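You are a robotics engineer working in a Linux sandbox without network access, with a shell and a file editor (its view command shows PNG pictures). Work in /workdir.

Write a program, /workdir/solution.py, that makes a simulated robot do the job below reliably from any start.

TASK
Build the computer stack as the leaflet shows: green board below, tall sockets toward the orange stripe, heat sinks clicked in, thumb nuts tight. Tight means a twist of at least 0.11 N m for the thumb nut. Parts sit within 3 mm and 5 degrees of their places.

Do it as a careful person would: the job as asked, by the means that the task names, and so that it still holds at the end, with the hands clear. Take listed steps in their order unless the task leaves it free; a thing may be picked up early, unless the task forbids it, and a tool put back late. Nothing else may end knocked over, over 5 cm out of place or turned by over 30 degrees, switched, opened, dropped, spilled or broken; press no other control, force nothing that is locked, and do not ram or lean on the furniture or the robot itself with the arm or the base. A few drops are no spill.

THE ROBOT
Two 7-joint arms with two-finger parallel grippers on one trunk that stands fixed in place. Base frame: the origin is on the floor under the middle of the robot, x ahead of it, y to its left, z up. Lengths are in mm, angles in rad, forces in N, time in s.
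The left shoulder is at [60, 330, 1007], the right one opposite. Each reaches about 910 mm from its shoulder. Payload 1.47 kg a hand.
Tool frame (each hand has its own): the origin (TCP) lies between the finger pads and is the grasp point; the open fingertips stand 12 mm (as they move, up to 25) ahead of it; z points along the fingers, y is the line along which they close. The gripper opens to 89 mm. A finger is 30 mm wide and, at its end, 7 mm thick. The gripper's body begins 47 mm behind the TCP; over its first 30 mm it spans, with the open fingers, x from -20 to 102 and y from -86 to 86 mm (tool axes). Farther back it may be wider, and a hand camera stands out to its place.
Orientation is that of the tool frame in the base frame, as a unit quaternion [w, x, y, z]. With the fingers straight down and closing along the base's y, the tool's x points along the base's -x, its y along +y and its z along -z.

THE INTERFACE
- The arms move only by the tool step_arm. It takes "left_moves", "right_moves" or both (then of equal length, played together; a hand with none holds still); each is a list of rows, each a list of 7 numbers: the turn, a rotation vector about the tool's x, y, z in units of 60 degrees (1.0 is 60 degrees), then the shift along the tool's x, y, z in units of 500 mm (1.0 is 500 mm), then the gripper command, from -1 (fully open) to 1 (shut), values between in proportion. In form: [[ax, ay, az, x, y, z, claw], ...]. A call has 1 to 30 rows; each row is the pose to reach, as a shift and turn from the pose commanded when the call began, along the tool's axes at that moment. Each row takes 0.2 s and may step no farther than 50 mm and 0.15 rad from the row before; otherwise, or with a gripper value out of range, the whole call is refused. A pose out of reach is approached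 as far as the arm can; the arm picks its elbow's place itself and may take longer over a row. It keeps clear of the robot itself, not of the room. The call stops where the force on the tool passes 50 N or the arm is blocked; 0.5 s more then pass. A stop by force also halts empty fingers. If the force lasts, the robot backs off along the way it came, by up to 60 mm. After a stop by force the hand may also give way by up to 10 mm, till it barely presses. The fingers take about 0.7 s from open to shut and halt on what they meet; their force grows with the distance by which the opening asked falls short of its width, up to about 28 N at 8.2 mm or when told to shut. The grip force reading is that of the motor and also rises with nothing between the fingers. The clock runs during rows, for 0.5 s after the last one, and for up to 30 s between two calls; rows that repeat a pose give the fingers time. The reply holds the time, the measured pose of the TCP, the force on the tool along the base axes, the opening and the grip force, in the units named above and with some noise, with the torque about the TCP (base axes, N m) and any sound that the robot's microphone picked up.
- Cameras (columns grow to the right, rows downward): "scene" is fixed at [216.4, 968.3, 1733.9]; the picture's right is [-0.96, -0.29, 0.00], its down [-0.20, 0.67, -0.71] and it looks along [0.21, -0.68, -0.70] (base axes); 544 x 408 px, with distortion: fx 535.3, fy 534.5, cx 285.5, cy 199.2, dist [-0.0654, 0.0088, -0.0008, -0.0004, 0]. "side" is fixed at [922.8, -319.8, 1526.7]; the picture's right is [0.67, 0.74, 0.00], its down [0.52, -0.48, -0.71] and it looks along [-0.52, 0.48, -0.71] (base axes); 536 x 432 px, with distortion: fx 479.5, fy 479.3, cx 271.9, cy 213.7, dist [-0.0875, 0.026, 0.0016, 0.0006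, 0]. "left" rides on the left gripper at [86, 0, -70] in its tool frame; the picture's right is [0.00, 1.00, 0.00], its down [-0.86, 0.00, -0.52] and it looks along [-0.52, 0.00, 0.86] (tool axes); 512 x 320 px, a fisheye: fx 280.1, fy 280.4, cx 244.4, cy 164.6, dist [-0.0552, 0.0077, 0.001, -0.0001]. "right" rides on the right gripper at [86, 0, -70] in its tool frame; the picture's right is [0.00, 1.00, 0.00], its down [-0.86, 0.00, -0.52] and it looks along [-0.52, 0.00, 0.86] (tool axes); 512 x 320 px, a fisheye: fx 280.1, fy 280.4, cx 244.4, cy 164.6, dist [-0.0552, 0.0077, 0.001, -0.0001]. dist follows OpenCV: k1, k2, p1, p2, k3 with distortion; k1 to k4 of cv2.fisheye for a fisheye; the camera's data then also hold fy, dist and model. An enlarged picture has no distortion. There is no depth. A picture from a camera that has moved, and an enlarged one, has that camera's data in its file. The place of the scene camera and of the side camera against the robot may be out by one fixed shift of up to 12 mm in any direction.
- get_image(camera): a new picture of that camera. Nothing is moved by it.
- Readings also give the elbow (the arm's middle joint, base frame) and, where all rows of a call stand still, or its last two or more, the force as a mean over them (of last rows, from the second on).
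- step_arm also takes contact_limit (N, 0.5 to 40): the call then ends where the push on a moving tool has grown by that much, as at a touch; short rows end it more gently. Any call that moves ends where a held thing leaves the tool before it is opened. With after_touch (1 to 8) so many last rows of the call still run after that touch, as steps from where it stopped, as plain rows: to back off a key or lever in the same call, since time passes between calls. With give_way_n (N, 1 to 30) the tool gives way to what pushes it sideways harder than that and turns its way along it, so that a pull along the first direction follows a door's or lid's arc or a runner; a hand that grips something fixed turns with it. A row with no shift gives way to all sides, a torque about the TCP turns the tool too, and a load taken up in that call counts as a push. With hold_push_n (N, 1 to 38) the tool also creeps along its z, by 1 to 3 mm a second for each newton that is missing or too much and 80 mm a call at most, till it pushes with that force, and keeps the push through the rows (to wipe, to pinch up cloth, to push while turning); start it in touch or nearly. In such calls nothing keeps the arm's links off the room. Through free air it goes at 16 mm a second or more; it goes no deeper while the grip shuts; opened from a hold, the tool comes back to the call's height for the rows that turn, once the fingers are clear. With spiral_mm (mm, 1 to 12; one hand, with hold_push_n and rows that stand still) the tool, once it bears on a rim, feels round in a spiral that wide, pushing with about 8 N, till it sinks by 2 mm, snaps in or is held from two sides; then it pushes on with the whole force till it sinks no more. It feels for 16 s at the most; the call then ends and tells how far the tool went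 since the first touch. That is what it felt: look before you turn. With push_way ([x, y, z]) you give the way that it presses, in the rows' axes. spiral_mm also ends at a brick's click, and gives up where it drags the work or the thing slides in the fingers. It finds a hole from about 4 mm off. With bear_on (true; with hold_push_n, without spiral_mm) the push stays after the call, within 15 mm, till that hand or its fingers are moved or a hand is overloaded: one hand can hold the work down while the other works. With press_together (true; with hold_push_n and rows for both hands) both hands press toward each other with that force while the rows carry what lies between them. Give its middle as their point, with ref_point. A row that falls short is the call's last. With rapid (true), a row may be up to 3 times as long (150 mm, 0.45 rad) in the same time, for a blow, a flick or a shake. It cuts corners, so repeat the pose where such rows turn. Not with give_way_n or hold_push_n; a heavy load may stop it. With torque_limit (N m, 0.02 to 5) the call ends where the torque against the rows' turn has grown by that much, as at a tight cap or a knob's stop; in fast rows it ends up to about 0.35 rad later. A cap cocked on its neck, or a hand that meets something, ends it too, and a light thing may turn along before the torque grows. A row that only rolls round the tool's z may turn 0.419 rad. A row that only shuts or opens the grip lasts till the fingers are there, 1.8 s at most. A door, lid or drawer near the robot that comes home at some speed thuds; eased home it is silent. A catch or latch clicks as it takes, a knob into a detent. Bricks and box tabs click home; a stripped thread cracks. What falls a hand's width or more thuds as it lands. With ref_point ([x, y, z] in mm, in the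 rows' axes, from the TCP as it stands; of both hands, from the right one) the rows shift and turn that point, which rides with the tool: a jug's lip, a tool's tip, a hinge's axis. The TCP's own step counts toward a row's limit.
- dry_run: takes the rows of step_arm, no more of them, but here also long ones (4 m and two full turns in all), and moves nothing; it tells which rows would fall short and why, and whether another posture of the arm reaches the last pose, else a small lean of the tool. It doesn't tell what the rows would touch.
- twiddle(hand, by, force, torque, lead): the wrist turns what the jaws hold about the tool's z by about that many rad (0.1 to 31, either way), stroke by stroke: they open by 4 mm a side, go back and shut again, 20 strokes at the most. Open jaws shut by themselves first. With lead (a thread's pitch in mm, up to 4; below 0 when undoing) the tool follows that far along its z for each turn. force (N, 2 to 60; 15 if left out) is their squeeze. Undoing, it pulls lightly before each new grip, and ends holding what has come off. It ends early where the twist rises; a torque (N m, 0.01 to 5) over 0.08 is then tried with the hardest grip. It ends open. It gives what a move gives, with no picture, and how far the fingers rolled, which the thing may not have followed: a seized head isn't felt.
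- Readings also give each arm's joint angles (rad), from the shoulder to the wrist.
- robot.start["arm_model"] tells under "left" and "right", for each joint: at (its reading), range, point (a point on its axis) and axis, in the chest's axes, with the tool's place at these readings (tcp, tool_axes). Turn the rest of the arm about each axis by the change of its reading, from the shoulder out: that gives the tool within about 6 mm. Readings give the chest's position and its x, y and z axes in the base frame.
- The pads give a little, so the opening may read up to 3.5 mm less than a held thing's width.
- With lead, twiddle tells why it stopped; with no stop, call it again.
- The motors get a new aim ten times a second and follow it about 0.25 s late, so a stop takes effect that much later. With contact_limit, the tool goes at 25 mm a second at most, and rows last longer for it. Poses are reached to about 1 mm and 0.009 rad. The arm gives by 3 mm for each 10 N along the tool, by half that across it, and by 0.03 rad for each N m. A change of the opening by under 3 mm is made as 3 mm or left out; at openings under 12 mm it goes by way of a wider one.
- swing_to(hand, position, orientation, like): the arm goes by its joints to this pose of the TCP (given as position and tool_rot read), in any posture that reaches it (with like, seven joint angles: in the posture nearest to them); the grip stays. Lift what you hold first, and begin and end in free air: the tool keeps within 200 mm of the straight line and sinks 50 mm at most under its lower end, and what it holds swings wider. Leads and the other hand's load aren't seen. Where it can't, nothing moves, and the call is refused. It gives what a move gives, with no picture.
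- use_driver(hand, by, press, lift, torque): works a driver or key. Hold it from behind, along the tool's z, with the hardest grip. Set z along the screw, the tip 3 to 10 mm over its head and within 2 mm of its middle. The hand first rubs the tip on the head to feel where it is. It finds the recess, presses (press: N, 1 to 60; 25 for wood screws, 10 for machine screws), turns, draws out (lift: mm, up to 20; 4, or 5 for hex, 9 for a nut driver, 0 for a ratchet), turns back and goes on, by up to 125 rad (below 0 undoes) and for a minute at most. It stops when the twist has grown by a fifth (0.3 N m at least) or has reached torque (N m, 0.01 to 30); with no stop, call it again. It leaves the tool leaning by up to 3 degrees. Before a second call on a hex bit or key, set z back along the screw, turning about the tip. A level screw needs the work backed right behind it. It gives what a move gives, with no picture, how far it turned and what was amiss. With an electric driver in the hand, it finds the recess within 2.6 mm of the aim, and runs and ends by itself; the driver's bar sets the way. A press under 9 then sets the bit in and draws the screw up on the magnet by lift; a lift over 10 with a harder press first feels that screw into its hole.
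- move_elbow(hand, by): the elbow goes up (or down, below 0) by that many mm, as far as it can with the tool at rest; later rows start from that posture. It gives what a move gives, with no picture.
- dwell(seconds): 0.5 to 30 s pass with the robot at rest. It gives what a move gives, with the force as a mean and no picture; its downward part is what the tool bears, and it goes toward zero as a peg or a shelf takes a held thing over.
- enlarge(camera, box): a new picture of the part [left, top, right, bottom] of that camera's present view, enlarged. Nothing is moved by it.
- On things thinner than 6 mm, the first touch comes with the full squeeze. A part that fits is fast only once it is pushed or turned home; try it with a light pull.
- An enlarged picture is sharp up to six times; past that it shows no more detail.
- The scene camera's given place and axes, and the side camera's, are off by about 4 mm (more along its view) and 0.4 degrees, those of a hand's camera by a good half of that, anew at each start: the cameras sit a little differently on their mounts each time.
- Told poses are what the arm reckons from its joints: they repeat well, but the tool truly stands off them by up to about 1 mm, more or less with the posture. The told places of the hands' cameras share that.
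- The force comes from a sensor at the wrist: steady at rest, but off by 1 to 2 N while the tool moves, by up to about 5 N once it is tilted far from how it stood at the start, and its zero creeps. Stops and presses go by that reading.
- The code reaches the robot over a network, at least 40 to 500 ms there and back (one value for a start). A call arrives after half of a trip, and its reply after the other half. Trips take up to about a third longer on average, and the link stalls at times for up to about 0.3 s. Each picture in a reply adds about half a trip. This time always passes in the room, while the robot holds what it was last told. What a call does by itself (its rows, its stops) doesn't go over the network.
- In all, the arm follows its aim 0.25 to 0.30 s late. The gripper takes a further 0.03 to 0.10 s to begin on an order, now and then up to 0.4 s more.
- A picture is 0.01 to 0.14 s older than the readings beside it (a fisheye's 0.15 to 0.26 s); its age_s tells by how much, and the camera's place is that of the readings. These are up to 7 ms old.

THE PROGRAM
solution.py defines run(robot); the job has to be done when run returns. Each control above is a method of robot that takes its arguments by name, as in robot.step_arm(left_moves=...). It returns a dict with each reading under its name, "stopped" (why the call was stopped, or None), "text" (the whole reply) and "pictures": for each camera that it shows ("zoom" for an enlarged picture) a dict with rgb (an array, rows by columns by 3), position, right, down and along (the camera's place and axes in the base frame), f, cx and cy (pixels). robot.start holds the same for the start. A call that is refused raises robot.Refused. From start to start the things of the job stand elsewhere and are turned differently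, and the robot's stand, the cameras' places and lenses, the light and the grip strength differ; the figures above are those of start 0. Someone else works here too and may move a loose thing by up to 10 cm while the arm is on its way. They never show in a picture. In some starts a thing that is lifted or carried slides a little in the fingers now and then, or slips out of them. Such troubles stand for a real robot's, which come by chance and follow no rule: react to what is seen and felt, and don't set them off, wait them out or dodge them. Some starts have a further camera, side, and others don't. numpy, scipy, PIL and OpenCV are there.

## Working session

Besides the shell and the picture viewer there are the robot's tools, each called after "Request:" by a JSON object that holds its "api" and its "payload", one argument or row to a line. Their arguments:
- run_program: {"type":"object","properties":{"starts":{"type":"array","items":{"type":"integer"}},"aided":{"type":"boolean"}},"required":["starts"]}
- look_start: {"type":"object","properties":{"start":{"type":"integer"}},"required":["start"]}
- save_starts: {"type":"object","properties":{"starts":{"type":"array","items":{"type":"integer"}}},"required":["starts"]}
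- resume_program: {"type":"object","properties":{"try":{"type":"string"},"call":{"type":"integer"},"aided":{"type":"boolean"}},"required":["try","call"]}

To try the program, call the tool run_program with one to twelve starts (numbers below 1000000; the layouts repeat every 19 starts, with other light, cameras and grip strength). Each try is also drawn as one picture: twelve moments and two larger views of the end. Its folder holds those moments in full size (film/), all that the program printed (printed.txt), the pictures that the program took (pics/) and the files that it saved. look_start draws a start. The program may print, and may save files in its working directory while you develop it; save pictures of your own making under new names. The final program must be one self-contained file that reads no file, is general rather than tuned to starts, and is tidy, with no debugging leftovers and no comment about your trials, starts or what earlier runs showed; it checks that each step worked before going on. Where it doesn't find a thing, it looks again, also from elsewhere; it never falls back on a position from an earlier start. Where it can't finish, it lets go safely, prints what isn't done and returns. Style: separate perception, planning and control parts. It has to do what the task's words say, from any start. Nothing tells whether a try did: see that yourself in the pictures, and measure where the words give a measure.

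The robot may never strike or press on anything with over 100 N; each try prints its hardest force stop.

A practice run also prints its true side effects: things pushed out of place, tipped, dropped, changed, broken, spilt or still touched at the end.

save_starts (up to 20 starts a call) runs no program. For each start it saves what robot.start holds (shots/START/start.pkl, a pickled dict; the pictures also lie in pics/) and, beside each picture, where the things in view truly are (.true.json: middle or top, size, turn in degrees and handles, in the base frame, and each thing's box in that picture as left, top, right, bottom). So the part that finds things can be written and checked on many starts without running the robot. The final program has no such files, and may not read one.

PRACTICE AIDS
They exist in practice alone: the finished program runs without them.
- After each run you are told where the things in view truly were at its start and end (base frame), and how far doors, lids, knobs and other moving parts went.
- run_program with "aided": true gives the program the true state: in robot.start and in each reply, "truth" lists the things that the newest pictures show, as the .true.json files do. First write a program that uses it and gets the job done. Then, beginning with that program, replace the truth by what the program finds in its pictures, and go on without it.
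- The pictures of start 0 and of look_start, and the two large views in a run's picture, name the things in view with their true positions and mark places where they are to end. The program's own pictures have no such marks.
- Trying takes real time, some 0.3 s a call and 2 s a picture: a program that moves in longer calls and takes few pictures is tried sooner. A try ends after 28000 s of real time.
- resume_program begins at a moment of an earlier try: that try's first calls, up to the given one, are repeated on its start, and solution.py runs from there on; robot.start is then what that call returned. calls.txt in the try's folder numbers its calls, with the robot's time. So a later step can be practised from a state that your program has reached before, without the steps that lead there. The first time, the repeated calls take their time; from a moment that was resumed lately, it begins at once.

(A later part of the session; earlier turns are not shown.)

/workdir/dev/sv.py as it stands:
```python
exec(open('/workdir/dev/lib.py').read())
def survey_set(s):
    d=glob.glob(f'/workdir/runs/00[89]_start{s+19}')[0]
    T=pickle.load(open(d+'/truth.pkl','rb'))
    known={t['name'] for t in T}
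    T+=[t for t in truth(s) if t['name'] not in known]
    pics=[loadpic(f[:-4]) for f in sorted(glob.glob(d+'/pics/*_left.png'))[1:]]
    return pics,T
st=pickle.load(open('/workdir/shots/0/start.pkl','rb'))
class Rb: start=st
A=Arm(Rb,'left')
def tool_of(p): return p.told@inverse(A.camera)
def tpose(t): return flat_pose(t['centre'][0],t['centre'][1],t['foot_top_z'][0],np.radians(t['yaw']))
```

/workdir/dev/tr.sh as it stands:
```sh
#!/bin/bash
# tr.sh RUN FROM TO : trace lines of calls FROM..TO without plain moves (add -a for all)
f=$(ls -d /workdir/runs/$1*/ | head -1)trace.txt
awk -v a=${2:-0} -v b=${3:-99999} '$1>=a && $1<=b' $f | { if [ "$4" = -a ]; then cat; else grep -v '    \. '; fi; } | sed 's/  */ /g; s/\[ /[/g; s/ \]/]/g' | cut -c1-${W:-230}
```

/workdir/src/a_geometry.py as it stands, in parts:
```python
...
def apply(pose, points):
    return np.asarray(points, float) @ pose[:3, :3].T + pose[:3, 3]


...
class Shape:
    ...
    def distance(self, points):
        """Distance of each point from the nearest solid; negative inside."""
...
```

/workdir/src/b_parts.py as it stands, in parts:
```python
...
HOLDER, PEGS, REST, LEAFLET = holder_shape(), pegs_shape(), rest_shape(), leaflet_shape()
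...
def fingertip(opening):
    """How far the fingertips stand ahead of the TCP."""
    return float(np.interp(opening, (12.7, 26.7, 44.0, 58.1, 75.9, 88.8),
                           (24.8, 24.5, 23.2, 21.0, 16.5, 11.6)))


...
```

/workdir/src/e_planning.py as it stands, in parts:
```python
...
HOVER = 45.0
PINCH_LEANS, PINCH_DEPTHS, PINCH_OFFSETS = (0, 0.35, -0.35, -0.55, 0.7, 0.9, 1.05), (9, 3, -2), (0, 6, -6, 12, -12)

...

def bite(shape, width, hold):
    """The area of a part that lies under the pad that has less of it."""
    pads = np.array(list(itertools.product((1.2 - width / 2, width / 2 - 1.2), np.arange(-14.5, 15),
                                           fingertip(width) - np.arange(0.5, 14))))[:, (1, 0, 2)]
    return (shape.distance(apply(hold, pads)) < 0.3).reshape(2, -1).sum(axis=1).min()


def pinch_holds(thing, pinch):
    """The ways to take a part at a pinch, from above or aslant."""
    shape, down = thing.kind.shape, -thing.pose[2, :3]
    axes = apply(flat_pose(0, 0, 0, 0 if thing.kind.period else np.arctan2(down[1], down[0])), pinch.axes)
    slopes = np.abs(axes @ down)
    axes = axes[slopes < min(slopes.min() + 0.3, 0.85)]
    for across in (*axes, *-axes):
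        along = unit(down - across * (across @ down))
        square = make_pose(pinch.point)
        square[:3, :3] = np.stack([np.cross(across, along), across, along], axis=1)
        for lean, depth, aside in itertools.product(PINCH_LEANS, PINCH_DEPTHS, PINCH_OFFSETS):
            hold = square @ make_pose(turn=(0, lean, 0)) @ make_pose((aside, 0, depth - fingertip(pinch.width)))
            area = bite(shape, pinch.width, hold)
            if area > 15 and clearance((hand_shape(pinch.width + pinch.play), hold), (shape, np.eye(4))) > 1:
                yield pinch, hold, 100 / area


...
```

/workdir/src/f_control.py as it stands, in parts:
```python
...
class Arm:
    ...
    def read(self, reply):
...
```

```bash
cd /workdir; grep -n "Arm(" dev/*.py | head; sed -i -E "s/Arm\(([^()]*(\([^()]*\))?[^()]*),'left'\)/Arm(\1,'left',set())/" dev/sv.py; sed -n 9,12p dev/sv.py; python3 dev/plan.py
```

```text
dev/e1.py:2:    L=Arm(robot,'left')
dev/e12.py:3:    robot=resumed(robot,20%19); A=Arm(robot,'left'); st=robot.start
dev/e2.py:2:    L=Arm(robot,'left')
dev/e3.py:2:    L=Arm(robot,'left'); R_=Arm(robot,'right')
dev/e4.py:3:    L=Arm(robot,'left'); Rr=Arm(robot,'right')
dev/e5.py:2:    L,R=Arm(robot,'left'),Arm(robot,'right')
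dev/e6.py:3:    L,R=Arm(robot,'left'),Arm(robot,'right')
dev/e7.py:3:    L=Arm(robot,'left')
dev/e8.py:3:    A=Arm(robot,'left')
dev/e9.py:3:    A=Arm(robot,'left'); A.claw=1.0
st=pickle.load(open('/workdir/shots/0/start.pkl','rb'))
class Rb: start=st
A=Arm(Rb,'left',set())
def tool_of(p): return p.told@inverse(A.camera)
 0 [6, 6] L0.6   L1.5   L1.2   L1.2   L1.2   L1.2   L0.4   L1.6   L1.1   L0.1   L0.1   L0.9   2.6s
 1 [6, 6] L0.5   L1.7   L1.2   L1.2   L1.3   R2.7   R0.1   R3.3   R1.1   R0.1   R0.1   R0.9   2.1s
 2 [6, 6] L0.5   L1.6   L1.2   L1.2   L1.2   L1.2   L0.3   L1.5   L1.1   L0.1   L0.1   L0.9   2.5s
 3 [6, 6] L0.5   L1.6   L1.2   L1.2   L1.2   L1.2   L0.3   L1.6   L1.1   L0.1   L0.2   L0.8   2.8s
 4 [6, 6] L0.5   R3.2   R1.2   R1.2   R1.2   R1.2   L3.1   L6.7/11 L1.1   L1.7   L0.7   L0.9   2.7s
 5 [6, 6] L0.7   L1.7   L1.2   L1.2   L1.2   L1.2   L0.5   L1.7   L1.1   L0.2   L0.1   L0.8   2.9s
 6 [6, 6] L0.8   L1.7   L1.2   L1.2   L1.2   L1.2   L0.5   L1.7   L1.1   L0.2   L0.1   L0.9   2.5s
 7 [6, 6] L0.4   L1.5   L1.2   L1.2   L1.2   L1.2   L0.3   L1.5   L1.1   L0.1   L0.1   L0.8   2.5s
 8 [6, 6] L0.7   L1.5   L1.2   L1.2   L1.2   L1.2   L0.4   L1.5   L1.1   L0.1   L0.1   L0.9   2.6s
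 9 [6, 6] L5.5/11 L5.1/11 L1.2   L1.2   L1.2   L1.2   NONE   L7.8/20 L1.1   L0.0   L0.1   L0.9   2.4s
10 [6, 6] L0.5   L1.7   L1.2   L1.2   L1.2   L1.2   L0.3   L2.2   L1.1   L0.2   L0.2   L0.9   3.0s
11 [6, 6] L0.9   L1.6   L1.2   L1.2   L1.2   L1.2   L0.6   L1.7   L1.1   L0.1   L0.2   L0.8   2.6s
12 [6, 6] L1.0   R3.1   R1.2   R1.2   R1.2   R1.2   L2.3   R3.8   R1.1   R0.1   R0.1   R0.9   2.5s
13 [6, 6] L0.5   L1.7   L1.2   L1.2   L1.2   L1.2   L0.3   R3.1   R1.1   R0.0   R0.0   R0.8   2.3s
14 [6, 6] L0.7   L1.7   L1.2   L1.2   L1.2   L1.2   L0.5   L1.7   L1.1   L0.3   L0.2   L0.8   2.6s
15 [6, 6] L0.6   L1.5   L1.2   L1.2   L1.2   L1.2   L0.4   L1.6   L1.1   L0.1   L0.1   L0.9   2.4s
16 [6, 6] L0.4   L1.6   L1.2   L1.2   L1.2   L1.2   L0.3   L1.7   L1.1   L0.1   L0.2   L0.9   2.5s
17 [6, 6] L1.1   L1.7   L1.2   L1.2   L1.2   L1.2   L0.7   R3.0   R1.1   R0.1   R0.0   R0.9   2.3s
18 [6, 6] L1.6   L1.5   L1.2   L1.2   L1.2   L1.2   L1.0   L1.5   L1.1   L0.1   L0.1   L0.9   2.5s
```

Request:
{"api": "run_program", "payload": {
  "starts": [20,21,23,25,27,31,33,36]
}}

```text
start 20: the program ran to its end; ended at 1697 s after 793 calls; force stops 0; side effects: none; picture: runs/032_start20/film.png
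truly, at the start (base frame, mm): stack base middle [538.0, 2.0, 772.0], turned -122.0 degrees; green circuit board middle [388.0, 172.0, 765.0], turned -89.0 degrees; purple circuit board middle [488.0, 174.0, 765.0], turned -89.0 degrees; brass sleeve middle [442.0, -144.0, 763.0], turned -93.0 degrees; brass sleeve middle [486.0, -147.0, 763.0], turned -93.0 degrees; brass sleeve middle [530.0, -149.0, 763.0], turned -93.0 degrees; brass sleeve middle [574.0, -152.0, 763.0], turned -93.0 degrees; heat sink middle [403.0, 19.0, 748.0], turned 163.0 degrees; heat sink middle [632.0, -146.0, 748.0], turned -18.0 degrees; thumb nut middle [439.0, -190.0, 760.0], turned 87.0 degrees; thumb nut middle [483.0, -193.0, 760.0], turned 87.0 degrees; thumb nut middle [527.0, -195.0, 760.0], turned 87.0 degrees; thumb nut middle [571.0, -198.0, 760.0], turned 87.0 degrees; board rest middle [438.0, 174.0, 748.0], turned -89.0 degrees; folded orange t-shirt middle [445.0, 345.0, 771.0], turned -89.0 degrees; folded orange t-shirt middle [455.0, 350.0, 750.0], turned -91.0 degrees
truly, at the end (base frame, mm): stack base middle [539.0, 1.0, 772.0], turned -122.0 degrees; green circuit board middle [540.0, 1.0, 770.0], turned -122.0 degrees; purple circuit board middle [539.0, 1.0, 801.0], turned -122.0 degrees; brass sleeve middle [539.0, -44.0, 779.0], turned -57.0 degrees; brass sleeve middle [580.0, 22.0, 779.0], turned -64.0 degrees; brass sleeve middle [539.0, 46.0, 779.0], turned -27.0 degrees; brass sleeve middle [498.0, -20.0, 779.0], turned -88.0 degrees; heat sink middle [540.0, 1.0, 773.0], turned 148.0 degrees; heat sink middle [540.0, 2.0, 805.0], turned -32.0 degrees; thumb nut middle [580.0, 22.0, 807.0], turned 57.0 degrees; thumb nut middle [539.0, -45.0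, 807.0], turned 94.0 degrees; thumb nut middle [498.0, -19.0, 807.0], turned 75.0 degrees; thumb nut middle [539.0, 47.0, 807.0], turned 36.0 degrees; folded orange t-shirt middle [445.0, 345.0, 771.0], turned -89.0 degrees; folded orange t-shirt middle [455.0, 350.0, 750.0], turned -91.0 degrees; orange t-shirt middle [427.0, 636.0, 766.0], its own corners (two of the hem, then the upper outer ends) [[410.0, 644.0, 741.0], [444.0, 586.0, 741.0], [466.0, 549.0, 745.0], [361.0, 709.0, 741.0]], the middle of its top edge [428.0, 521.0, 741.0], 24% lying open
green board: DEV lift 0
lower heat sink: DEV lift 1
sleeve 3: DEV way 1
upper heat sink DEV base belief moved [-64.86 -35.21]
thumb nut 2: DEV lift 2
elbow 1143.0 0.826

start 21: the program ran to its end; ended at 2809 s after 1304 calls; force stops 0; side effects: none; picture: runs/032_start21/film.png
truly, at the start (base frame, mm): stack base middle [456.0, 59.0, 772.0], turned -21.0 degrees; green circuit board middle [329.0, 207.0, 765.0], turned -88.0 degrees; purple circuit board middle [429.0, 210.0, 765.0], turned -88.0 degrees; brass sleeve middle [284.0, -91.0, 763.0], turned -91.0 degrees; brass sleeve middle [328.0, -92.0, 763.0], turned -91.0 degrees; brass sleeve middle [372.0, -93.0, 763.0], turned -91.0 degrees; brass sleeve middle [416.0, -94.0, 763.0], turned -91.0 degrees; heat sink middle [526.0, -97.0, 748.0], turned -88.0 degrees; heat sink middle [525.0, -147.0, 748.0], turned -136.0 degrees; thumb nut middle [283.0, -137.0, 760.0], turned 89.0 degrees; thumb nut middle [327.0, -138.0, 760.0], turned 89.0 degrees; thumb nut middle [371.0, -139.0, 760.0], turned 89.0 degrees; thumb nut middle [415.0, -140.0, 760.0], turned 89.0 degrees; board rest middle [379.0, 209.0, 748.0], turned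 -88.0 degrees; peg holder middle [350.0, -116.0, 748.0], turned -91.0 degrees; stack leaflet middle [739.0, 132.0, 873.0], turned -97.0 degrees
truly, at the end (base frame, mm): stack base middle [454.0, 59.0, 772.0], turned -24.0 degrees; green circuit board middle [455.0, 57.0, 770.0], turned -24.0 degrees; purple circuit board middle [455.0, 58.0, 801.0], turned -23.0 degrees; brass sleeve middle [499.0, 65.0, 779.0], turned -43.0 degrees; brass sleeve middle [428.0, 96.0, 779.0], turned -45.0 degrees; brass sleeve middle [409.0, 52.0, 779.0], turned -16.0 degrees; brass sleeve middle [480.0, 21.0, 779.0], turned -92.0 degrees; heat sink middle [454.0, 58.0, 805.0], turned -23.0 degrees; heat sink middle [454.0, 58.0, 773.0], turned -114.0 degrees; thumb nut middle [428.0, 96.0, 807.0], turned -149.0 degrees; thumb nut middle [409.0, 52.0, 807.0], turned 5.0 degrees; thumb nut middle [480.0, 21.0, 807.0], turned 83.0 degrees; thumb nut middle [499.0, 65.0, 807.0], turned 76.0 degrees; folded orange t-shirt middle [345.0, 395.0, 771.0], turned -89.0 degrees; folded orange t-shirt middle [355.0, 399.0, 750.0], turned -91.0 degrees; orange t-shirt middle [327.0, 686.0, 766.0], its own corners (two of the hem, then the upper outer ends) [[310.0, 694.0, 741.0], [344.0, 636.0, 741.0], [366.0, 599.0, 745.0], [261.0, 759.0, 741.0]], the middle of its top edge [328.0, 571.0, 741.0], 24% lying open
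lower heat sink: DEV way 1
sleeve 3 DEV base belief moved [-18.55 -88.12]
sleeve 4: DEV lift 0
purple board: DEV way 2
upper heat sink: the fingers did not close on the heat sink
thumb nut 2: DEV way 5
thumb nut 3: stopped in row 4 (left hand): the held thing left the tool; the commanded pose is now the measured one
thumb nut 3: the fingers did not close on the thumb nut
elbow 1107.0 1.11

start 23: the program ran to its end; ended at 2130 s after 867 calls; force stops 0; side effects: none; picture: runs/032_start23/film.png
truly, at the start (base frame, mm): stack base middle [601.0, -10.0, 772.0], turned 128.0 degrees; green circuit board middle [646.0, 163.0, 765.0], turned -141.0 degrees; purple circuit board middle [709.0, 85.0, 765.0], turned -141.0 degrees; brass sleeve middle [387.0, 2.0, 763.0], turned -135.0 degrees; brass sleeve middle [418.0, -29.0, 763.0], turned -135.0 degrees; brass sleeve middle [449.0, -60.0, 763.0], turned -135.0 degrees; brass sleeve middle [481.0, -91.0, 763.0], turned -135.0 degrees; heat sink middle [756.0, 28.0, 748.0], turned 51.0 degrees; heat sink middle [653.0, -108.0, 748.0], turned 164.0 degrees; thumb nut middle [355.0, -30.0, 760.0], turned 45.0 degrees; thumb nut middle [386.0, -62.0, 760.0], turned 45.0 degrees; thumb nut middle [417.0, -93.0, 760.0], turned 45.0 degrees; thumb nut middle [448.0, -124.0, 760.0], turned 45.0 degrees; peg holder middle [418.0, -61.0, 748.0], turned -135.0 degrees; board rest middle [678.0, 124.0, 748.0], turned -141.0 degrees; stack leaflet middle [876.0, -179.0, 873.0], turned -119.0 degrees
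truly, at the end (base frame, mm): stack base middle [602.0, -10.0, 772.0], turned 128.0 degrees; green circuit board middle [602.0, -9.0, 770.0], turned 128.0 degrees; purple circuit board middle [601.0, -9.0, 801.0], turned 128.0 degrees; brass sleeve middle [607.0, -55.0, 778.0], turned -162.0 degrees; brass sleeve middle [644.0, -26.0, 779.0], turned -148.0 degrees; brass sleeve middle [596.0, 36.0, 779.0], turned 122.0 degrees; brass sleeve middle [558.0, 7.0, 779.0], turned -149.0 degrees; heat sink middle [602.0, -9.0, 805.0], turned 38.0 degrees; heat sink middle [603.0, -10.0, 773.0], turned 128.0 degrees; thumb nut middle [559.0, 6.0, 807.0], turned 76.0 degrees; thumb nut middle [645.0, -26.0, 807.0], turned 46.0 degrees; thumb nut middle [597.0, 36.0, 807.0], turned 94.0 degrees; thumb nut middle [607.0, -55.0, 807.0], turned -15.0 degrees
sleeve 1 DEV base belief moved [ 39.91 -76.46]
sleeve 3: DEV lift 2
purple board: DEV way 1
upper heat sink: DEV lift 0
thumb nut 3: DEV way 3
elbow 1075.1 1.0

start 25: the program ran to its end; ended at 1903 s after 891 calls; force stops 0; side effects: none; picture: runs/032_start25/film.png
truly, at the start (base frame, mm): stack base middle [327.0, 29.0, 772.0], turned -158.0 degrees; green circuit board middle [350.0, 220.0, 765.0], turned -90.0 degrees; purple circuit board middle [450.0, 221.0, 765.0], turned -90.0 degrees; brass sleeve middle [467.0, 41.0, 763.0], turned -111.0 degrees; brass sleeve middle [508.0, 26.0, 763.0], turned -111.0 degrees; brass sleeve middle [549.0, 10.0, 763.0], turned -111.0 degrees; brass sleeve middle [590.0, -6.0, 763.0], turned -111.0 degrees; heat sink middle [473.0, -128.0, 748.0], turned 68.0 degrees; heat sink middle [541.0, 215.0, 748.0], turned 65.0 degrees; thumb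 nut middle [450.0, -1.0, 760.0], turned 69.0 degrees; thumb nut middle [492.0, -17.0, 760.0], turned 69.0 degrees; thumb nut middle [533.0, -33.0, 760.0], turned 69.0 degrees; thumb nut middle [574.0, -49.0, 760.0], turned 69.0 degrees; board rest middle [400.0, 221.0, 748.0], turned -90.0 degrees; peg holder middle [520.0, -4.0, 748.0], turned -111.0 degrees; folded orange t-shirt middle [395.0, 395.0, 771.0], turned -89.0 degrees
truly, at the end (base frame, mm): stack base middle [328.0, 30.0, 772.0], turned -156.0 degrees; green circuit board middle [328.0, 30.0, 770.0], turned -156.0 degrees; purple circuit board middle [328.0, 30.0, 801.0], turned -156.0 degrees; brass sleeve middle [373.0, 24.0, 778.0], turned -116.0 degrees; brass sleeve middle [353.0, 68.0, 779.0], turned -67.0 degrees; brass sleeve middle [301.0, -7.0, 779.0], turned -148.0 degrees; brass sleeve middle [282.0, 36.0, 779.0], turned -118.0 degrees; heat sink middle [328.0, 30.0, 773.0], turned 114.0 degrees; heat sink middle [328.0, 30.0, 805.0], turned 24.0 degrees; thumb nut middle [282.0, 36.0, 807.0], turned 170.0 degrees; thumb nut middle [353.0, 68.0, 807.0], turned 87.0 degrees; thumb nut middle [302.0, -8.0, 807.0], turned 23.0 degrees; thumb nut middle [373.0, 24.0, 807.0], turned 64.0 degrees; folded orange t-shirt middle [395.0, 395.0, 771.0], turned -89.0 degrees; folded orange t-shirt middle [405.0, 400.0, 750.0], turned -91.0 degrees; orange t-shirt middle [377.0, 686.0, 766.0], its own corners (two of the hem, then the upper outer ends) [[360.0, 694.0, 741.0], [394.0, 636.0, 741.0], [416.0, 599.0, 745.0], [311.0, 759.0, 741.0]], the middle of its top edge [378.0, 571.0, 741.0], 24% lying open
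sleeve 2: DEV way 2
purple board: DEV way 6
purple board: the purple board is not where it was
upper heat sink: DEV way 4
thumb nut 1 DEV base belief moved [ 43.73 -66.45]
thumb nut 3: DEV way 2
elbow 1158.1 1.361

start 27: the program ran to its end; ended at 1956 s after 887 calls; force stops 0; side effects: none; picture: runs/032_start27/film.png
truly, at the start (base frame, mm): stack base middle [335.0, 100.0, 772.0], turned 111.0 degrees; green circuit board middle [308.0, 254.0, 765.0], turned -96.0 degrees; purple circuit board middle [407.0, 243.0, 765.0], turned -96.0 degrees; brass sleeve middle [298.0, -55.0, 763.0], turned -83.0 degrees; brass sleeve middle [341.0, -50.0, 763.0], turned -83.0 degrees; brass sleeve middle [385.0, -44.0, 763.0], turned -83.0 degrees; brass sleeve middle [429.0, -39.0, 763.0], turned -83.0 degrees; heat sink middle [531.0, 155.0, 748.0], turned -33.0 degrees; heat sink middle [513.0, -17.0, 748.0], turned -72.0 degrees; thumb nut middle [303.0, -100.0, 760.0], turned 97.0 degrees; thumb nut middle [347.0, -95.0, 760.0], turned 97.0 degrees; thumb nut middle [390.0, -90.0, 760.0], turned 97.0 degrees; thumb nut middle [434.0, -85.0, 760.0], turned 97.0 degrees; stack leaflet middle [728.0, 149.0, 873.0], turned -94.0 degrees; peg holder middle [366.0, -70.0, 748.0], turned -83.0 degrees; board rest middle [358.0, 249.0, 748.0], turned -96.0 degrees
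truly, at the end (base frame, mm): stack base middle [335.0, 102.0, 772.0], turned 112.0 degrees; green circuit board middle [335.0, 101.0, 770.0], turned 112.0 degrees; purple circuit board middle [335.0, 101.0, 801.0], turned 112.0 degrees; brass sleeve middle [298.0, 128.0, 779.0], turned -61.0 degrees; brass sleeve middle [327.0, 56.0, 779.0], turned -61.0 degrees; brass sleeve middle [343.0, 147.0, 779.0], turned 43.0 degrees; brass sleeve middle [372.0, 74.0, 778.0], turned -93.0 degrees; heat sink middle [335.0, 101.0, 805.0], turned -68.0 degrees; heat sink middle [335.0, 101.0, 773.0], turned -68.0 degrees; thumb nut middle [327.0, 56.0, 807.0], turned 88.0 degrees; thumb nut middle [342.0, 147.0, 807.0], turned 26.0 degrees; thumb nut middle [372.0, 74.0, 807.0], turned -6.0 degrees; thumb nut middle [298.0, 129.0, 807.0], turned 112.0 degrees; folded orange t-shirt middle [345.0, 445.0, 771.0], turned -89.0 degrees; folded orange t-shirt middle [355.0, 449.0, 750.0], turned -91.0 degrees; board rest middle [358.0, 249.0, 748.0], turned -96.0 degrees
green board: DEV way 8
lower heat sink: DEV way 3
sleeve 3: DEV way 2
sleeve 4 DEV base belief moved [10.45 94.78]
thumb nut 4: DEV way 1
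thumb nut 4: the thumb nut is not where it was
elbow 1200.8 1.67

start 31: the program ran to its end; ended at 3243 s after 1598 calls; force stops 0; side effects: none; picture: runs/032_start31/film.png
truly, at the start (base frame, mm): stack base middle [522.0, 56.0, 772.0], turned -96.0 degrees; green circuit board middle [590.0, 198.0, 765.0], turned -139.0 degrees; purple circuit board middle [656.0, 123.0, 765.0], turned -139.0 degrees; brass sleeve middle [377.0, 26.0, 763.0], turned -154.0 degrees; brass sleeve middle [396.0, -14.0, 763.0], turned -154.0 degrees; brass sleeve middle [416.0, -53.0, 763.0], turned -154.0 degrees; brass sleeve middle [435.0, -93.0, 763.0], turned -154.0 degrees; heat sink middle [686.0, -52.0, 748.0], turned -128.0 degrees; heat sink middle [623.0, -95.0, 748.0], turned -91.0 degrees; thumb nut middle [335.0, 6.0, 760.0], turned 26.0 degrees; thumb nut middle [355.0, -34.0, 760.0], turned 26.0 degrees; thumb nut middle [374.0, -73.0, 760.0], turned 26.0 degrees; thumb nut middle [394.0, -113.0, 760.0], turned 26.0 degrees; peg holder middle [385.0, -44.0, 748.0], turned -154.0 degrees; board rest middle [623.0, 161.0, 748.0], turned -139.0 degrees; folded orange t-shirt middle [771.0, 283.0, 771.0], turned -134.0 degrees
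truly, at the end (base frame, mm): stack base middle [523.0, 56.0, 772.0], turned -96.0 degrees; green circuit board middle [524.0, 56.0, 770.0], turned -96.0 degrees; purple circuit board middle [524.0, 56.0, 801.0], turned -96.0 degrees; brass sleeve middle [551.0, 93.0, 779.0], turned -77.0 degrees; brass sleeve middle [495.0, 20.0, 779.0], turned -105.0 degrees; brass sleeve middle [503.0, 97.0, 778.0], turned -162.0 degrees; brass sleeve middle [543.0, 15.0, 779.0], turned -160.0 degrees; heat sink middle [524.0, 57.0, 805.0], turned -6.0 degrees; heat sink middle [524.0, 57.0, 773.0], turned -96.0 degrees; thumb nut middle [495.0, 20.0, 807.0], turned 45.0 degrees; thumb nut middle [503.0, 97.0, 807.0], turned -55.0 degrees; thumb nut middle [551.0, 93.0, 807.0], turned -9.0 degrees; thumb nut middle [543.0, 15.0, 807.0], turned -5.0 degrees
sleeve 2: DEV way 4
sleeve 2: stopped in row 7 (right hand): the held thing left the tool; the commanded pose is now the measured one
sleeve 3: stopped in row 4 (right hand): the held thing left the tool; the commanded pose is now the measured one
purple board: DEV way 4
upper heat sink: DEV way 5
upper heat sink: no heat sink can be taken
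thumb nut 1 DEV base belief moved [ 84.7  -49.87]
thumb nut 2: DEV lift 1
thumb nut 4: stopped in row 3 (left hand): the held thing left the tool; the commanded pose is now the measured one
thumb nut 4: the fingers did not close on the thumb nut
thumb nut 4: stopped in row 5 (right hand): the held thing left the tool; the commanded pose is now the measured one
elbow 1072.0 2.571

start 33: the program ran to its end; ended at 2015 s after 766 calls; force stops 0; side effects: none; picture: runs/032_start33/film.png
truly, at the start (base frame, mm): stack base middle [374.0, 101.0, 772.0], turned 35.0 degrees; green circuit board middle [338.0, 245.0, 765.0], turned -81.0 degrees; purple circuit board middle [437.0, 261.0, 765.0], turned -81.0 degrees; brass sleeve middle [313.0, -26.0, 763.0], turned -99.0 degrees; brass sleeve middle [356.0, -32.0, 763.0], turned -99.0 degrees; brass sleeve middle [400.0, -39.0, 763.0], turned -99.0 degrees; brass sleeve middle [443.0, -45.0, 763.0], turned -99.0 degrees; heat sink middle [513.0, 42.0, 748.0], turned 101.0 degrees; heat sink middle [570.0, 75.0, 748.0], turned -162.0 degrees; thumb nut middle [306.0, -71.0, 760.0], turned 81.0 degrees; thumb nut middle [349.0, -78.0, 760.0], turned 81.0 degrees; thumb nut middle [393.0, -84.0, 760.0], turned 81.0 degrees; thumb nut middle [436.0, -91.0, 760.0], turned 81.0 degrees; board rest middle [387.0, 254.0, 748.0], turned -81.0 degrees; peg holder middle [374.0, -58.0, 748.0], turned -99.0 degrees; folded orange t-shirt middle [395.0, 445.0, 771.0], turned -89.0 degrees
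truly, at the end (base frame, mm): stack base middle [374.0, 101.0, 772.0], turned 35.0 degrees; green circuit board middle [374.0, 100.0, 770.0], turned 35.0 degrees; purple circuit board middle [374.0, 100.0, 801.0], turned 36.0 degrees; brass sleeve middle [419.0, 103.0, 779.0], turned -28.0 degrees; brass sleeve middle [391.0, 142.0, 779.0], turned -61.0 degrees; brass sleeve middle [328.0, 97.0, 779.0], turned -92.0 degrees; brass sleeve middle [356.0, 59.0, 778.0], turned -91.0 degrees; heat sink middle [374.0, 100.0, 805.0], turned 126.0 degrees; heat sink middle [374.0, 100.0, 773.0], turned -145.0 degrees; thumb nut middle [328.0, 97.0, 807.0], turned 75.0 degrees; thumb nut middle [419.0, 104.0, 807.0], turned 104.0 degrees; thumb nut middle [356.0, 58.0, 807.0], turned -26.0 degrees; thumb nut middle [391.0, 143.0, 807.0], turned 47.0 degrees; folded orange t-shirt middle [395.0, 445.0, 771.0], turned -89.0 degrees; folded orange t-shirt middle [405.0, 450.0, 750.0], turned -91.0 degrees; board rest middle [387.0, 254.0, 748.0], turned -81.0 degrees
green board: DEV lift 0
lower heat sink: DEV lift 2
sleeve 1: DEV way 2
thumb nut 1: DEV way 1
thumb nut 3 DEV base belief moved [14.75 12.1 ]
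elbow 1209.9 1.026

start 36: the program ran to its end; ended at 2139 s after 913 calls; force stops 0; side effects: none; picture: runs/032_start36/film.png
truly, at the start (base frame, mm): stack base middle [437.0, 42.0, 772.0], turned 74.0 degrees; green circuit board middle [366.0, 205.0, 765.0], turned -92.0 degrees; purple circuit board middle [466.0, 201.0, 765.0], turned -92.0 degrees; brass sleeve middle [421.0, -82.0, 763.0], turned -89.0 degrees; brass sleeve middle [465.0, -81.0, 763.0], turned -89.0 degrees; brass sleeve middle [509.0, -81.0, 763.0], turned -89.0 degrees; brass sleeve middle [553.0, -80.0, 763.0], turned -89.0 degrees; heat sink middle [614.0, -97.0, 748.0], turned -128.0 degrees; heat sink middle [600.0, -18.0, 748.0], turned -118.0 degrees; thumb nut middle [421.0, -128.0, 760.0], turned 91.0 degrees; thumb nut middle [465.0, -127.0, 760.0], turned 91.0 degrees; thumb nut middle [509.0, -127.0, 760.0], turned 91.0 degrees; thumb nut middle [553.0, -126.0, 760.0], turned 91.0 degrees; board rest middle [416.0, 204.0, 748.0], turned -92.0 degrees; peg holder middle [487.0, -104.0, 748.0], turned -89.0 degrees; folded orange t-shirt middle [445.0, 395.0, 771.0], turned -89.0 degrees
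truly, at the end (base frame, mm): stack base middle [438.0, 40.0, 772.0], turned 72.0 degrees; green circuit board middle [439.0, 39.0, 770.0], turned 72.0 degrees; purple circuit board middle [439.0, 39.0, 801.0], turned 72.0 degrees; brass sleeve middle [428.0, 84.0, 778.0], turned -39.0 degrees; brass sleeve middle [474.0, 69.0, 779.0], turned -33.0 degrees; brass sleeve middle [450.0, -5.0, 779.0], turned -74.0 degrees; brass sleeve middle [404.0, 10.0, 779.0], turned -108.0 degrees; heat sink middle [439.0, 39.0, 805.0], turned -18.0 degrees; heat sink middle [439.0, 39.0, 773.0], turned 162.0 degrees; thumb nut middle [449.0, -5.0, 807.0], turned 111.0 degrees; thumb nut middle [427.0, 84.0, 807.0], turned -112.0 degrees; thumb nut middle [403.0, 10.0, 807.0], turned 100.0 degrees; thumb nut middle [473.0, 69.0, 807.0], turned 35.0 degrees; folded orange t-shirt middle [445.0, 395.0, 771.0], turned -89.0 degrees; folded orange t-shirt middle [455.0, 400.0, 750.0], turned -91.0 degrees; orange t-shirt middle [427.0, 686.0, 766.0], its own corners (two of the hem, then the upper outer ends) [[410.0, 694.0, 741.0], [444.0, 636.0, 741.0], [466.0, 599.0, 745.0], [361.0, 759.0, 741.0]], the middle of its top edge [428.0, 571.0, 741.0], 24% lying open
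sleeve 1 DEV base belief moved [-79.12  12.3 ]
sleeve 3: DEV lift 2
purple board: DEV way 19
upper heat sink: DEV way 2
thumb nut 1: DEV lift 0
elbow 1149.0 2.653
```

```bash
cd /workdir; mkdir -p snap; cp -r src snap/src_032
cat > dev/ev.sh <<'E'
#!/bin/bash
# ev.sh RUN FROM TO: the events of a trace
W=${W:-170} /workdir/dev/tr.sh $1 $2 $3 | grep -v "BASE\|STACK\|fit_pose\|REST\|HOLDER\|> free\|> overl\|> seen_h\|!! bring\|> look\|> survey\|contact_limit': 8\|> next_tr\|> check_load\|> redirect\|> take \|> bring\|load in goal\|move 0" | awk '!/match/ || $5>0.6'
E
chmod +x dev/ev.sh; grep -n "!! " runs/032_start31/trace.txt | grep -v "!! bring\|!! secure" | cut -c1-110; grep -n "!! take" runs/032_start21/trace.txt runs/032_start25/trace.txt runs/032_start27/trace.txt | cut -c1-140
```

```text
405: 284  480.3 !! put_down stopped in row 7 (right hand): the held thing left the tool; the commanded pose is
531: 356  586.5 !! insert stopped in row 4 (right hand): the held thing left the tool; the commanded pose is n
1704:1259 2527.3 !! take stopped in row 3 (left hand): the held thing left the tool; the commanded pose is now
1849:1392 2760.4 !! take the fingers did not close on the thumb nut
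1928:1460 2867.9 !! take stopped in row 5 (right hand): the held thing left the tool; the commanded pose is no
runs/032_start21/trace.txt:826: 506  862.2 !! take the fingers did not close on the heat sink
runs/032_start21/trace.txt:1456: 975 1939.0 !! take the fingers did not close on the thumb nut
runs/032_start25/trace.txt:580: 379  549.0 !! take the purple board is not where it was
runs/032_start27/trace.txt:1154: 740 1572.2 !! take the thumb nut is not where it was
```

```bash
cd /workdir; dev/ev.sh 032_start21 498 506; echo; dev/ev.sh 032_start21 950 975; echo;  dev/ev.sh 032_start25 360 379; echo; dev/ev.sh 032_start27 715 740; echo; W=150 dev/ev.sh 032_start31 1240 1500 | grep -v "match"
```

```text
 503 855.8 match SINK 0.96 [513.76 -69.43 740.43][0.55 0.22 23.5] d [-0.94 2.32 -0.3] 0.1s
 505 860.4 l step 5 {'contact_limit': 5} [513.5 -69.8 773.] F [0.4 -0.2 0.] Tz -0.01 w 38.1 q 0.8 0.7 -0.1/-0.5 e1199 
 506 862.2 !! take the fingers did not close on the heat sink
 506 862.2 > take_stock upper heat sink

 954 1896.1 < survey board [379. 207. 741.]; peg ho [349. -117. 741.]
 954 1896.1 > find_stray thumb nut 
 967 1919.5 stray thumb nut [302.1 20.54 755.72] [304.19 30.64 750.48][90.45 -50.13 -12.91] 1.2s
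 967 1919.5 < next_transfer L cost 19.1 tip (0, 0, 20) at [297.92 2.5 776.25][-180. 31.51 -102.56] -> 
 974 1937.0 l step 5 {'contact_limit': 5} [298.3 2.2 775.5] F [-0.3 -0.9 -0.1] Tz -0.02 w 25.2 q 1.0 0.4 0.1/-0.4 e1252 
 975 1939.0 l step 3 [298.2 -2.5 780.2] F [-0.3 -1.1 1.] Tz -0.02 w 0.0 q 1.0 0.4 0.1/-0.4 e1253 stopped in row 2 (left hand): the held thing left the tool 
 975 1939.0 !! take the fingers did not close on the thumb nut
 975 1939.0 > take_stock thumb nut 3

 360 524.3 match BOARD 0.90 [555. 122.55 740.52][-0.08 0.01 120.59] d [-11.65 22.63 0.] 1.1s
 363 524.3 match NUT 0.99 [451.17 -0.96 748.52][-0. -0.01 -0.] d [0.43 -5.12 0.] 0.0s
 364 524.3 match NUT 0.98 [574.21 -48.76 748.52][-0. -0. -0.] d [-3.79 -3.98 0.] 0.0s
 365 524.3 match NUT 0.99 [533.19 -32.78 748.52][-0.01 -0. -0.] d [-1.74 -3.67 0.] 0.0s
 366 524.3 match NUT 0.99 [492.19 -16.94 748.52][0. -0. -0.] d [-1.62 -5.44 0.] 0.0s
 367 524.3 match SINK 0.84 [542.31 216.21 740.52][0.03 -0.01 65.65] d [1.51 7.23 -0.] 0.2s
 373 537.8 < survey purple [555. 123. 741.]; board [401. 221. 741.]; peg ho [521. -4. 741.]; thumb [451. -1. 749.]; thumb [574. -49. 749.]; thumb [533. -33. 749.]; thumb 
 373 537.8 < next_transfer L cost 3.9 tip (0, 0, 1.8) at [554.97 122.54 763.45][-179.92 -0.01 -59.41] -> [327.35 29.59 817.05][180. 0. 22.1]
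 379 549.0 !! take the purple board is not where it was
 379 549.0 > take_stock purple board

 715 1529.7 l step 3 [344.9 7.9 888.5] F [-0.6 0. 0.6] Tz -0.02 w 23.5 q 0.4 -0.0 0.4/0.5 e1301 {'heard': 'thud'}
 716 1531.2 > take_stock thumb nut 4
 724 1539.2 < seen_height inf
 731 1552.0 match NUT 0.99 [348.55 -57.16 748.72][-0. -0. -0.] d [4.4 -4.11 0.] 0.0s
 735 1562.3 < survey board [359. 249. 741.]; peg ho [366. -69. 741.]; thumb [349. -57. 749.]
 735 1562.3 < next_transfer L cost 0.9 tip (0, 0, 18) at [348.55 -57.16 791.39][-180. -0. -30.] -> [344.03 146.02 838.59][180. 0. -8.46]
 740 1572.2 !! take the thumb nut is not where it was
 740 1572.2 > take_stock thumb nut 4

1247 2500.7 stray thumb nut [650.12 -24.15 755.62] [645.17 -32. 748.88][-90.03 -46.67 -47.79] 1.2s
1247 2500.7 < next_transfer L cost 22.1 tip (0, 0, 20) at [662.03 -7.68 773.86][162.55 30.32 33.17] -> 
1247 2500.7 > change_hands
1256 2524.2 l step 5 {'contact_limit': 5} [662.1 -6.9 774.3] F [0.6 0.3 0.3] Tz -0.04 w 24.8 q -0.0 1.2 0.7/1.0 e1072 
1259 2527.3 l step 5 [661.5 -6.8 784.7] F [0.7 0.5 0.1] Tz -0.04 w 0.0 q -0.0 1.2 0.7/1.0 e1078 stopped in row 3 (left hand): the held thing left the 
1259 2527.3 !! take stopped in row 3 (left hand): the held thing left the tool; the commanded pose is now the measured one
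1259 2527.3 > take_stock thumb nut 4
1270 2540.6 < seen_height inf
1298 2589.8 < survey board [625. 161. 741.]; peg ho [387. -43. 741.]
1298 2589.8 > find_stray thumb nut 
1311 2611.0 stray thumb nut [661.5 -6.8 755.62] [637.97 -28.11 749.16][-90.58 -87.72 -77.75] 5.7s
1311 2611.0 < next_transfer L cost 42.8 tip (0, 0, 20) at [645.81 -26.49 770.81][180. 0. 11.67] -> 
1320 2635.9 l step 5 {'contact_limit': 5} [645.9 -26.3 771.6] F [0.6 -0.3 0.4] Tz 0.04 w 25.3 q 0.7 1.0 -0.2/0.7 e1121 
1323 2639.6 > put_down
1323 2639.6 < redirect L cost 42.4 tip (0, 0, 0) at [646.3 -26.6 787.9][-179.81 -0.37 12.29] -> [548.08 -95.97 770.73][180. -0.51 -31.82]
1330 2654.6 l step 16 {'contact_limit': 3} [548. -95.6 779.8] F [0.7 -0.2 0.] Tz 0.04 w 18.4 q 0.8 0.8 -0.1/0.1 e1169 
1331 2657.6 l step 15 {'contact_limit': 2.5} [548.7 -96.2 771.5] F [1.1 -0.2 0.8] Tz 0.04 w 18.4 q 0.8 0.8 -0.1/0.1 e1166 stopped in row 11 (left hand
1367 2709.7 < survey board [622. 164. 741.]; peg ho [385. -42. 741.]
1367 2709.7 > find_stray thumb nut 
1381 2731.9 stray thumb nut [548.72 -95.75 755.62] [541.37 -92.15 749.38][-89.59 -47.23 -122.31] 1.1s
1381 2731.9 < next_transfer R cost 19.2 tip (0, 0, 20) at [565.81 -107.43 775.35][180. 31.51 -32.01] -> 
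1381 2731.9 > change_hands
1391 2758.7 r step 5 {'contact_limit': 5} [565.7 -108.1 775.6] F [1.7 -0.6 1.2] Tz 0.05 w 24.4 q 0.7 0.9 -0.6/0.4 e1146 
1392 2760.4 r step 3 [567.4 -108.9 779.] F [1.7 -0.7 2.1] Tz 0.05 w 0.0 q 0.7 0.9 -0.6/0.4 e1146 stopped in row 3 (right hand): the held thing left th
1392 2760.4 !! take the fingers did not close on the thumb nut
1392 2760.4 > take_stock thumb nut 4
1404 2774.2 < seen_height inf
1435 2820.8 < survey board [624. 162. 741.]; peg ho [385. -41. 741.]
1435 2820.8 > find_stray thumb nut 
1450 2847.5 stray thumb nut [567.4 -108.9 755.62] [539.99 -88.77 749.39][89.39 74.39 50.36] 1.1s
1450 2847.5 < next_transfer R cost 19.2 tip (0, 0, 20) at [558.16 -112.13 774.43][-162.55 30.32 -29.99] -> 
1456 2862.8 r step 5 {'contact_limit': 5} [557.9 -111.7 774.2] F [1. -1.3 0.7] Tz 0.05 w 24.8 q 0.5 0.7 -0.3/0.3 e1203 
1460 2867.9 r step 5 [558.6 -112. 791.5] F [1.1 -1.6 0.3] Tz 0.03 w 0.0 q 0.5 0.6 -0.3/0.3 e1211 stopped in row 5 (right hand): the held thing left th
1460 2867.9 !! take stopped in row 5 (right hand): the held thing left the tool; the commanded pose is now the measured one
1460 2867.9 > take_stock thumb nut 4
1471 2881.0 < seen_height inf
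```

```bash
cd /workdir; W=140 dev/tr.sh 032_start21 506 506 -a | head -2; W=400 dev/tr.sh 032_start21 506 560 | grep "< survey" | head -1;  W=200 dev/tr.sh 032_start25 379 420 | grep "< survey\|379" | head -4; W=200 dev/tr.sh 032_start27 740 780 | grep "< survey\|740 1" | head -4; W=200 dev/tr.sh 032_start31 900 1100 | grep "< survey\|stray\|next_tr" | head; cat dev/mc2.py; cat dev/mc.py
```

```text
 506 862.2 . l step 3 [513.5 -69.9 773.3] F [0. -0.2 0.] Tz -0.01 w 0.0 q 0.8 0.7 -0.1/-0.5 e1199 
 506 862.2 !! take the fingers did not close on the heat sink
 533 897.5 < survey board [379. 207. 741.]; peg ho [350. -115. 741.]; thumb [415. -140. 749.]; thumb [282. -137. 749.]; thumb [371. -139. 749.]; thumb [327. -138. 749.]; heat s [492. -158. 741.]
 379 549.0 !! take the purple board is not where it was
 379 549.0 !! bring the purple board is not where it was
 379 549.0 > take_stock purple board
 379 549.0 > free_hand
 740 1572.2 !! take the thumb nut is not where it was
 740 1572.2 !! bring the thumb nut is not where it was
 740 1572.2 > take_stock thumb nut 4
 740 1572.2 > free_hand
 937 1554.4 > next_transfer thumb nut 1 
 937 1554.4 < next_transfer R cost 1.1 tip (0, 0, 18) at [393.53 -112.34 791.29][-179.98 0. 30.] -> [542.39 15.7 838.49][180. 0. 23.69]
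1013 1830.8 > next_transfer thumb nut 2 
1013 1830.8 < next_transfer R cost 0.1 tip (0, 0, 18) at [335.66 6.11 791.29][180. -0.02 90.] -> [504.12 96.91 838.49][180. 0. 83.91]
1070 1918.1 < survey board [624. 157. 741.]; peg ho [385. -45. 741.]; thumb [375. -74. 749.]; thumb [355. -35. 749.]
1070 1918.1 > find_stray thumb nut 
1079 1937.8 stray thumb nut [335.9 5.4 755.62] [372.37 12.11 772.48][-179.95 0.32 -108.24] 1.5s
1079 1937.8 > next_transfer thumb nut 2 
1079 1937.8 < next_transfer R cost 0.2 tip (0, 0, 18) at [355.45 -34.28 791.28][-179.99 -0.01 90.] -> [503.3 97.13 838.49][180. 0. 83.82]
# Monte Carlo of fallen parts on the bare bench: best relay
exec(open('/workdir/dev/plan.py').read().split("if __name__")[0])
rng=np.random.default_rng(1); kind,tilt={'s':(BRASS_SLEEVE,1),'n':(THUMB_NUT,1),'N':(THUMB_NUT,2),'h':(HEAT_SINK,1),'H':(HEAT_SINK,2),'B':(GREEN_BOARD,2)}[sys.argv[1]]; res=[]
for trial in range(int(sys.argv[2])):
    sc,M=true_scene(trial%19); P=Planner(sc)
    sc.things=[t for t in sc.things if t.kind not in (kind,GREEN_BOARD)]
    while True:
        pose=flat_pose(*(sc.base[:2,3]+rng.normal(0,70,2)),0,rng.uniform(0,7))@make_pose(turn=(0,tilt*np.pi/2,0))@make_pose(turn=(0,0,0 if kind.period else rng.uniform(0,7)))@make_pose(-kind.shape.middle())
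        pose=raised(pose,740-lowest([(kind.shape,np.eye(4))],pose))
        if min(clearance((kind.shape,pose),o) for o in sc.solids())>8 and not covers(BASE,sc.base,pose[:3,3]): break
    t=Thing(kind,pose,True); sc.things.append(t); t0=time.time()
    r=P.relay([t],M)
    if r is None: res.append('--'); continue
    sc.things.remove(t); r2=P.redirect(r,P.places(r))
    res.append('%.0f%s/%.0f>'%(r.cost,'T' if r.grip.axes is THROUGH else '',np.degrees(lean_of(pose@r.hold)))+('--' if r2 is None else '%.0f(%.0f)'%(np.degrees(tilt_of(r2.goal)),np.degrees(lean_of(r2.goal@r.hold)))))
print(sys.argv[1],*res,'%.1fs'%(time.time()-t0))
# Monte Carlo of fallen sleeves / nuts on the holder: is there a grasp?
exec(open('/workdir/dev/plan.py').read().split("if __name__")[0])
rng=np.random.default_rng(1); kind={'s':BRASS_SLEEVE,'n':THUMB_NUT}[sys.argv[1]]; res=[]
for trial in range(int(sys.argv[2])):
    sc,M=true_scene(trial%19); P=Planner(sc); H=sc.of_kind(PEG_HOLDER)[0].pose
    mine=sc.of_kind(kind); peg=mine[rng.integers(4)].pose
    sc.things=[t for t in sc.things if t.kind not in (kind,BRASS_SLEEVE,GREEN_BOARD)]
    while True:
        a=rng.uniform(0,2*np.pi); r=kind.shape.bounds()[1][0]
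        pose=flat_pose(*(peg[:2,3]+rng.normal(0,15,2)),748+r,a)@make_pose(turn=(0,np.pi/2,0))@make_pose(turn=(0,0,rng.uniform(0,7)))@make_pose(-kind.shape.middle())
        if covers(HOLDER,H,apply(pose,kind.shape.middle())) and min(clearance((kind.shape,pose),o) for o in sc.solids())>-0.1: break
    t=Thing(kind,pose,True); sc.things.append(t); t0=time.time()
    r=P.relay([t],M)
    res.append('--' if r is None else '%.0f%s'%(r.cost,'T' if r.grip.axes is THROUGH else ''))
print(*res,'%.1fs'%(time.time()-t0))
```

```bash
cd /workdir; W=120 dev/tr.sh 032_start25 379 480 | grep "< survey\|stray " | head -2; W=200 dev/tr.sh 032_start27 740 850 | grep "< survey\|stray " | head -2; echo BEFORE; (python3 dev/mc2.py s 14; python3 dev/mc.py s 20) & (python3 dev/mc2.py n 14; python3 dev/mc.py n 20) > /tmp/o2; wait; cat /tmp/o2
python3 - <<'E'
def sub(f,a,b):
    s=open(f).read(); assert s.count(a)>=1,(f,a); open(f,'w').write(s.replace(a,b,1))
sub('src/e_planning.py','''def bite(shape, width, hold):
    """The area of a part that lies under the pad that has less of it."""
    pads = np.array(list(itertools.product((1.2 - width / 2, width / 2 - 1.2), np.arange(-14.5, 15),
                                           fingertip(width) - np.arange(0.5, 14))))[:, (1, 0, 2)]
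    return (shape.distance(apply(hold, pads)) < 0.3).reshape(2, -1).sum(axis=1).min()
''','''def bite(kind, width, hold):
    """The area of a part under the pad that has less of it; a round one needs the pads past its widest."""
    give, rim = (1.2, 0.5) if kind.period else (0.1, 2.5)
    pads = np.meshgrid(np.arange(rim - 15, 15.5 - rim), (give - width / 2, width / 2 - give),
                       fingertip(width) - np.arange(rim, 14))
    touching = kind.shape.distance(apply(hold, np.stack(pads, axis=-1).reshape(-1, 3))) < 0.3
    return touching.reshape(2, -1).sum(axis=1).min() * (1 if kind.period else 2)
''')
sub('src/e_planning.py','bite(shape, pinch.width, hold)','bite(thing.kind, pinch.width, hold)')
sub('src/e_planning.py','(9, 3, -2)','(9, 6, 3, 0, -3)')
E
echo AFTER; (python3 dev/mc2.py s 14; python3 dev/mc.py s 20) & (python3 dev/mc2.py n 14; python3 dev/mc.py n 20) > /tmp/o2; wait; cat /tmp/o2
```

```text
 409 589.8 < survey board [400. 222. 741.]; peg ho [520. -2. 741.]; thumb [451. -0. 749.]; thumb [574. -48. 749.]; thumb
 785 1638.8 < survey board [357. 248. 741.]; peg ho [366. -70. 741.]
 785 1638.8 > find_stray thumb nut 
BEFORE
s 18/32>0(58) 17/52>180(38) 20/60>0(30) 21/32>0(58) 18/52>180(38) 21/52>180(38) 18/52>0(38) 41/32>180(58) 17/52>0(38) 17/52>180(38) 20/32>180(58) 21/32>0(58) 20/32>0(58) 18/32>180(58) 2.9s
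45T 19 18 22 17 19 19 20 20 42 22 43 19 44T 17 18 20 18 17 16 2.6s
n 18/32>0(58) 19/32>0(58) 18/32>0(58) 20/32>0(58) 21/35>0(58) 20/35>0(58) 17/52>0(38) 42/0>90(0) 17/52>0(38) 19/32>0(58) 20/32>0(58) 21/32>0(58) 19/32>0(58) 20/32>0(58) 2.7s
19 18 19 19 18 19 42 17 17 19 21 17 20 18 20 17 19 21 17 19 1.9s
AFTER
s 31/32>0(58) 19/52>180(38) 23/52>180(38) 34/32>180(58) 21/52>180(38) 23/52>180(38) 20/52>0(38) 42/0>90(0) 19/52>0(38) 19/52>180(38) 42/0>90(0) 33/32>0(58) 32/32>0(58) 31/32>180(58) 3.5s
44T 44 44 44T 19 20 33 -- 42 43 43 43 21 44T 19 20 44 20 19 17 3.1s
n 44T/0>90(0) 22/32>0(58) 21/32>0(58) 23/32>0(58) 43/0>90(0) 43/0>90(0) 20/52>0(38) 42/0>90(0) 20/52>0(38) 20/60>0(30) 43/0>90(0) 23/32>0(58) 22/32>0(58) 43/0>90(0) 2.1s
21 19 20 20 18 22 42 18 18 20 22 17 20 20 44T 18 21 23 17 21 1.7s
```

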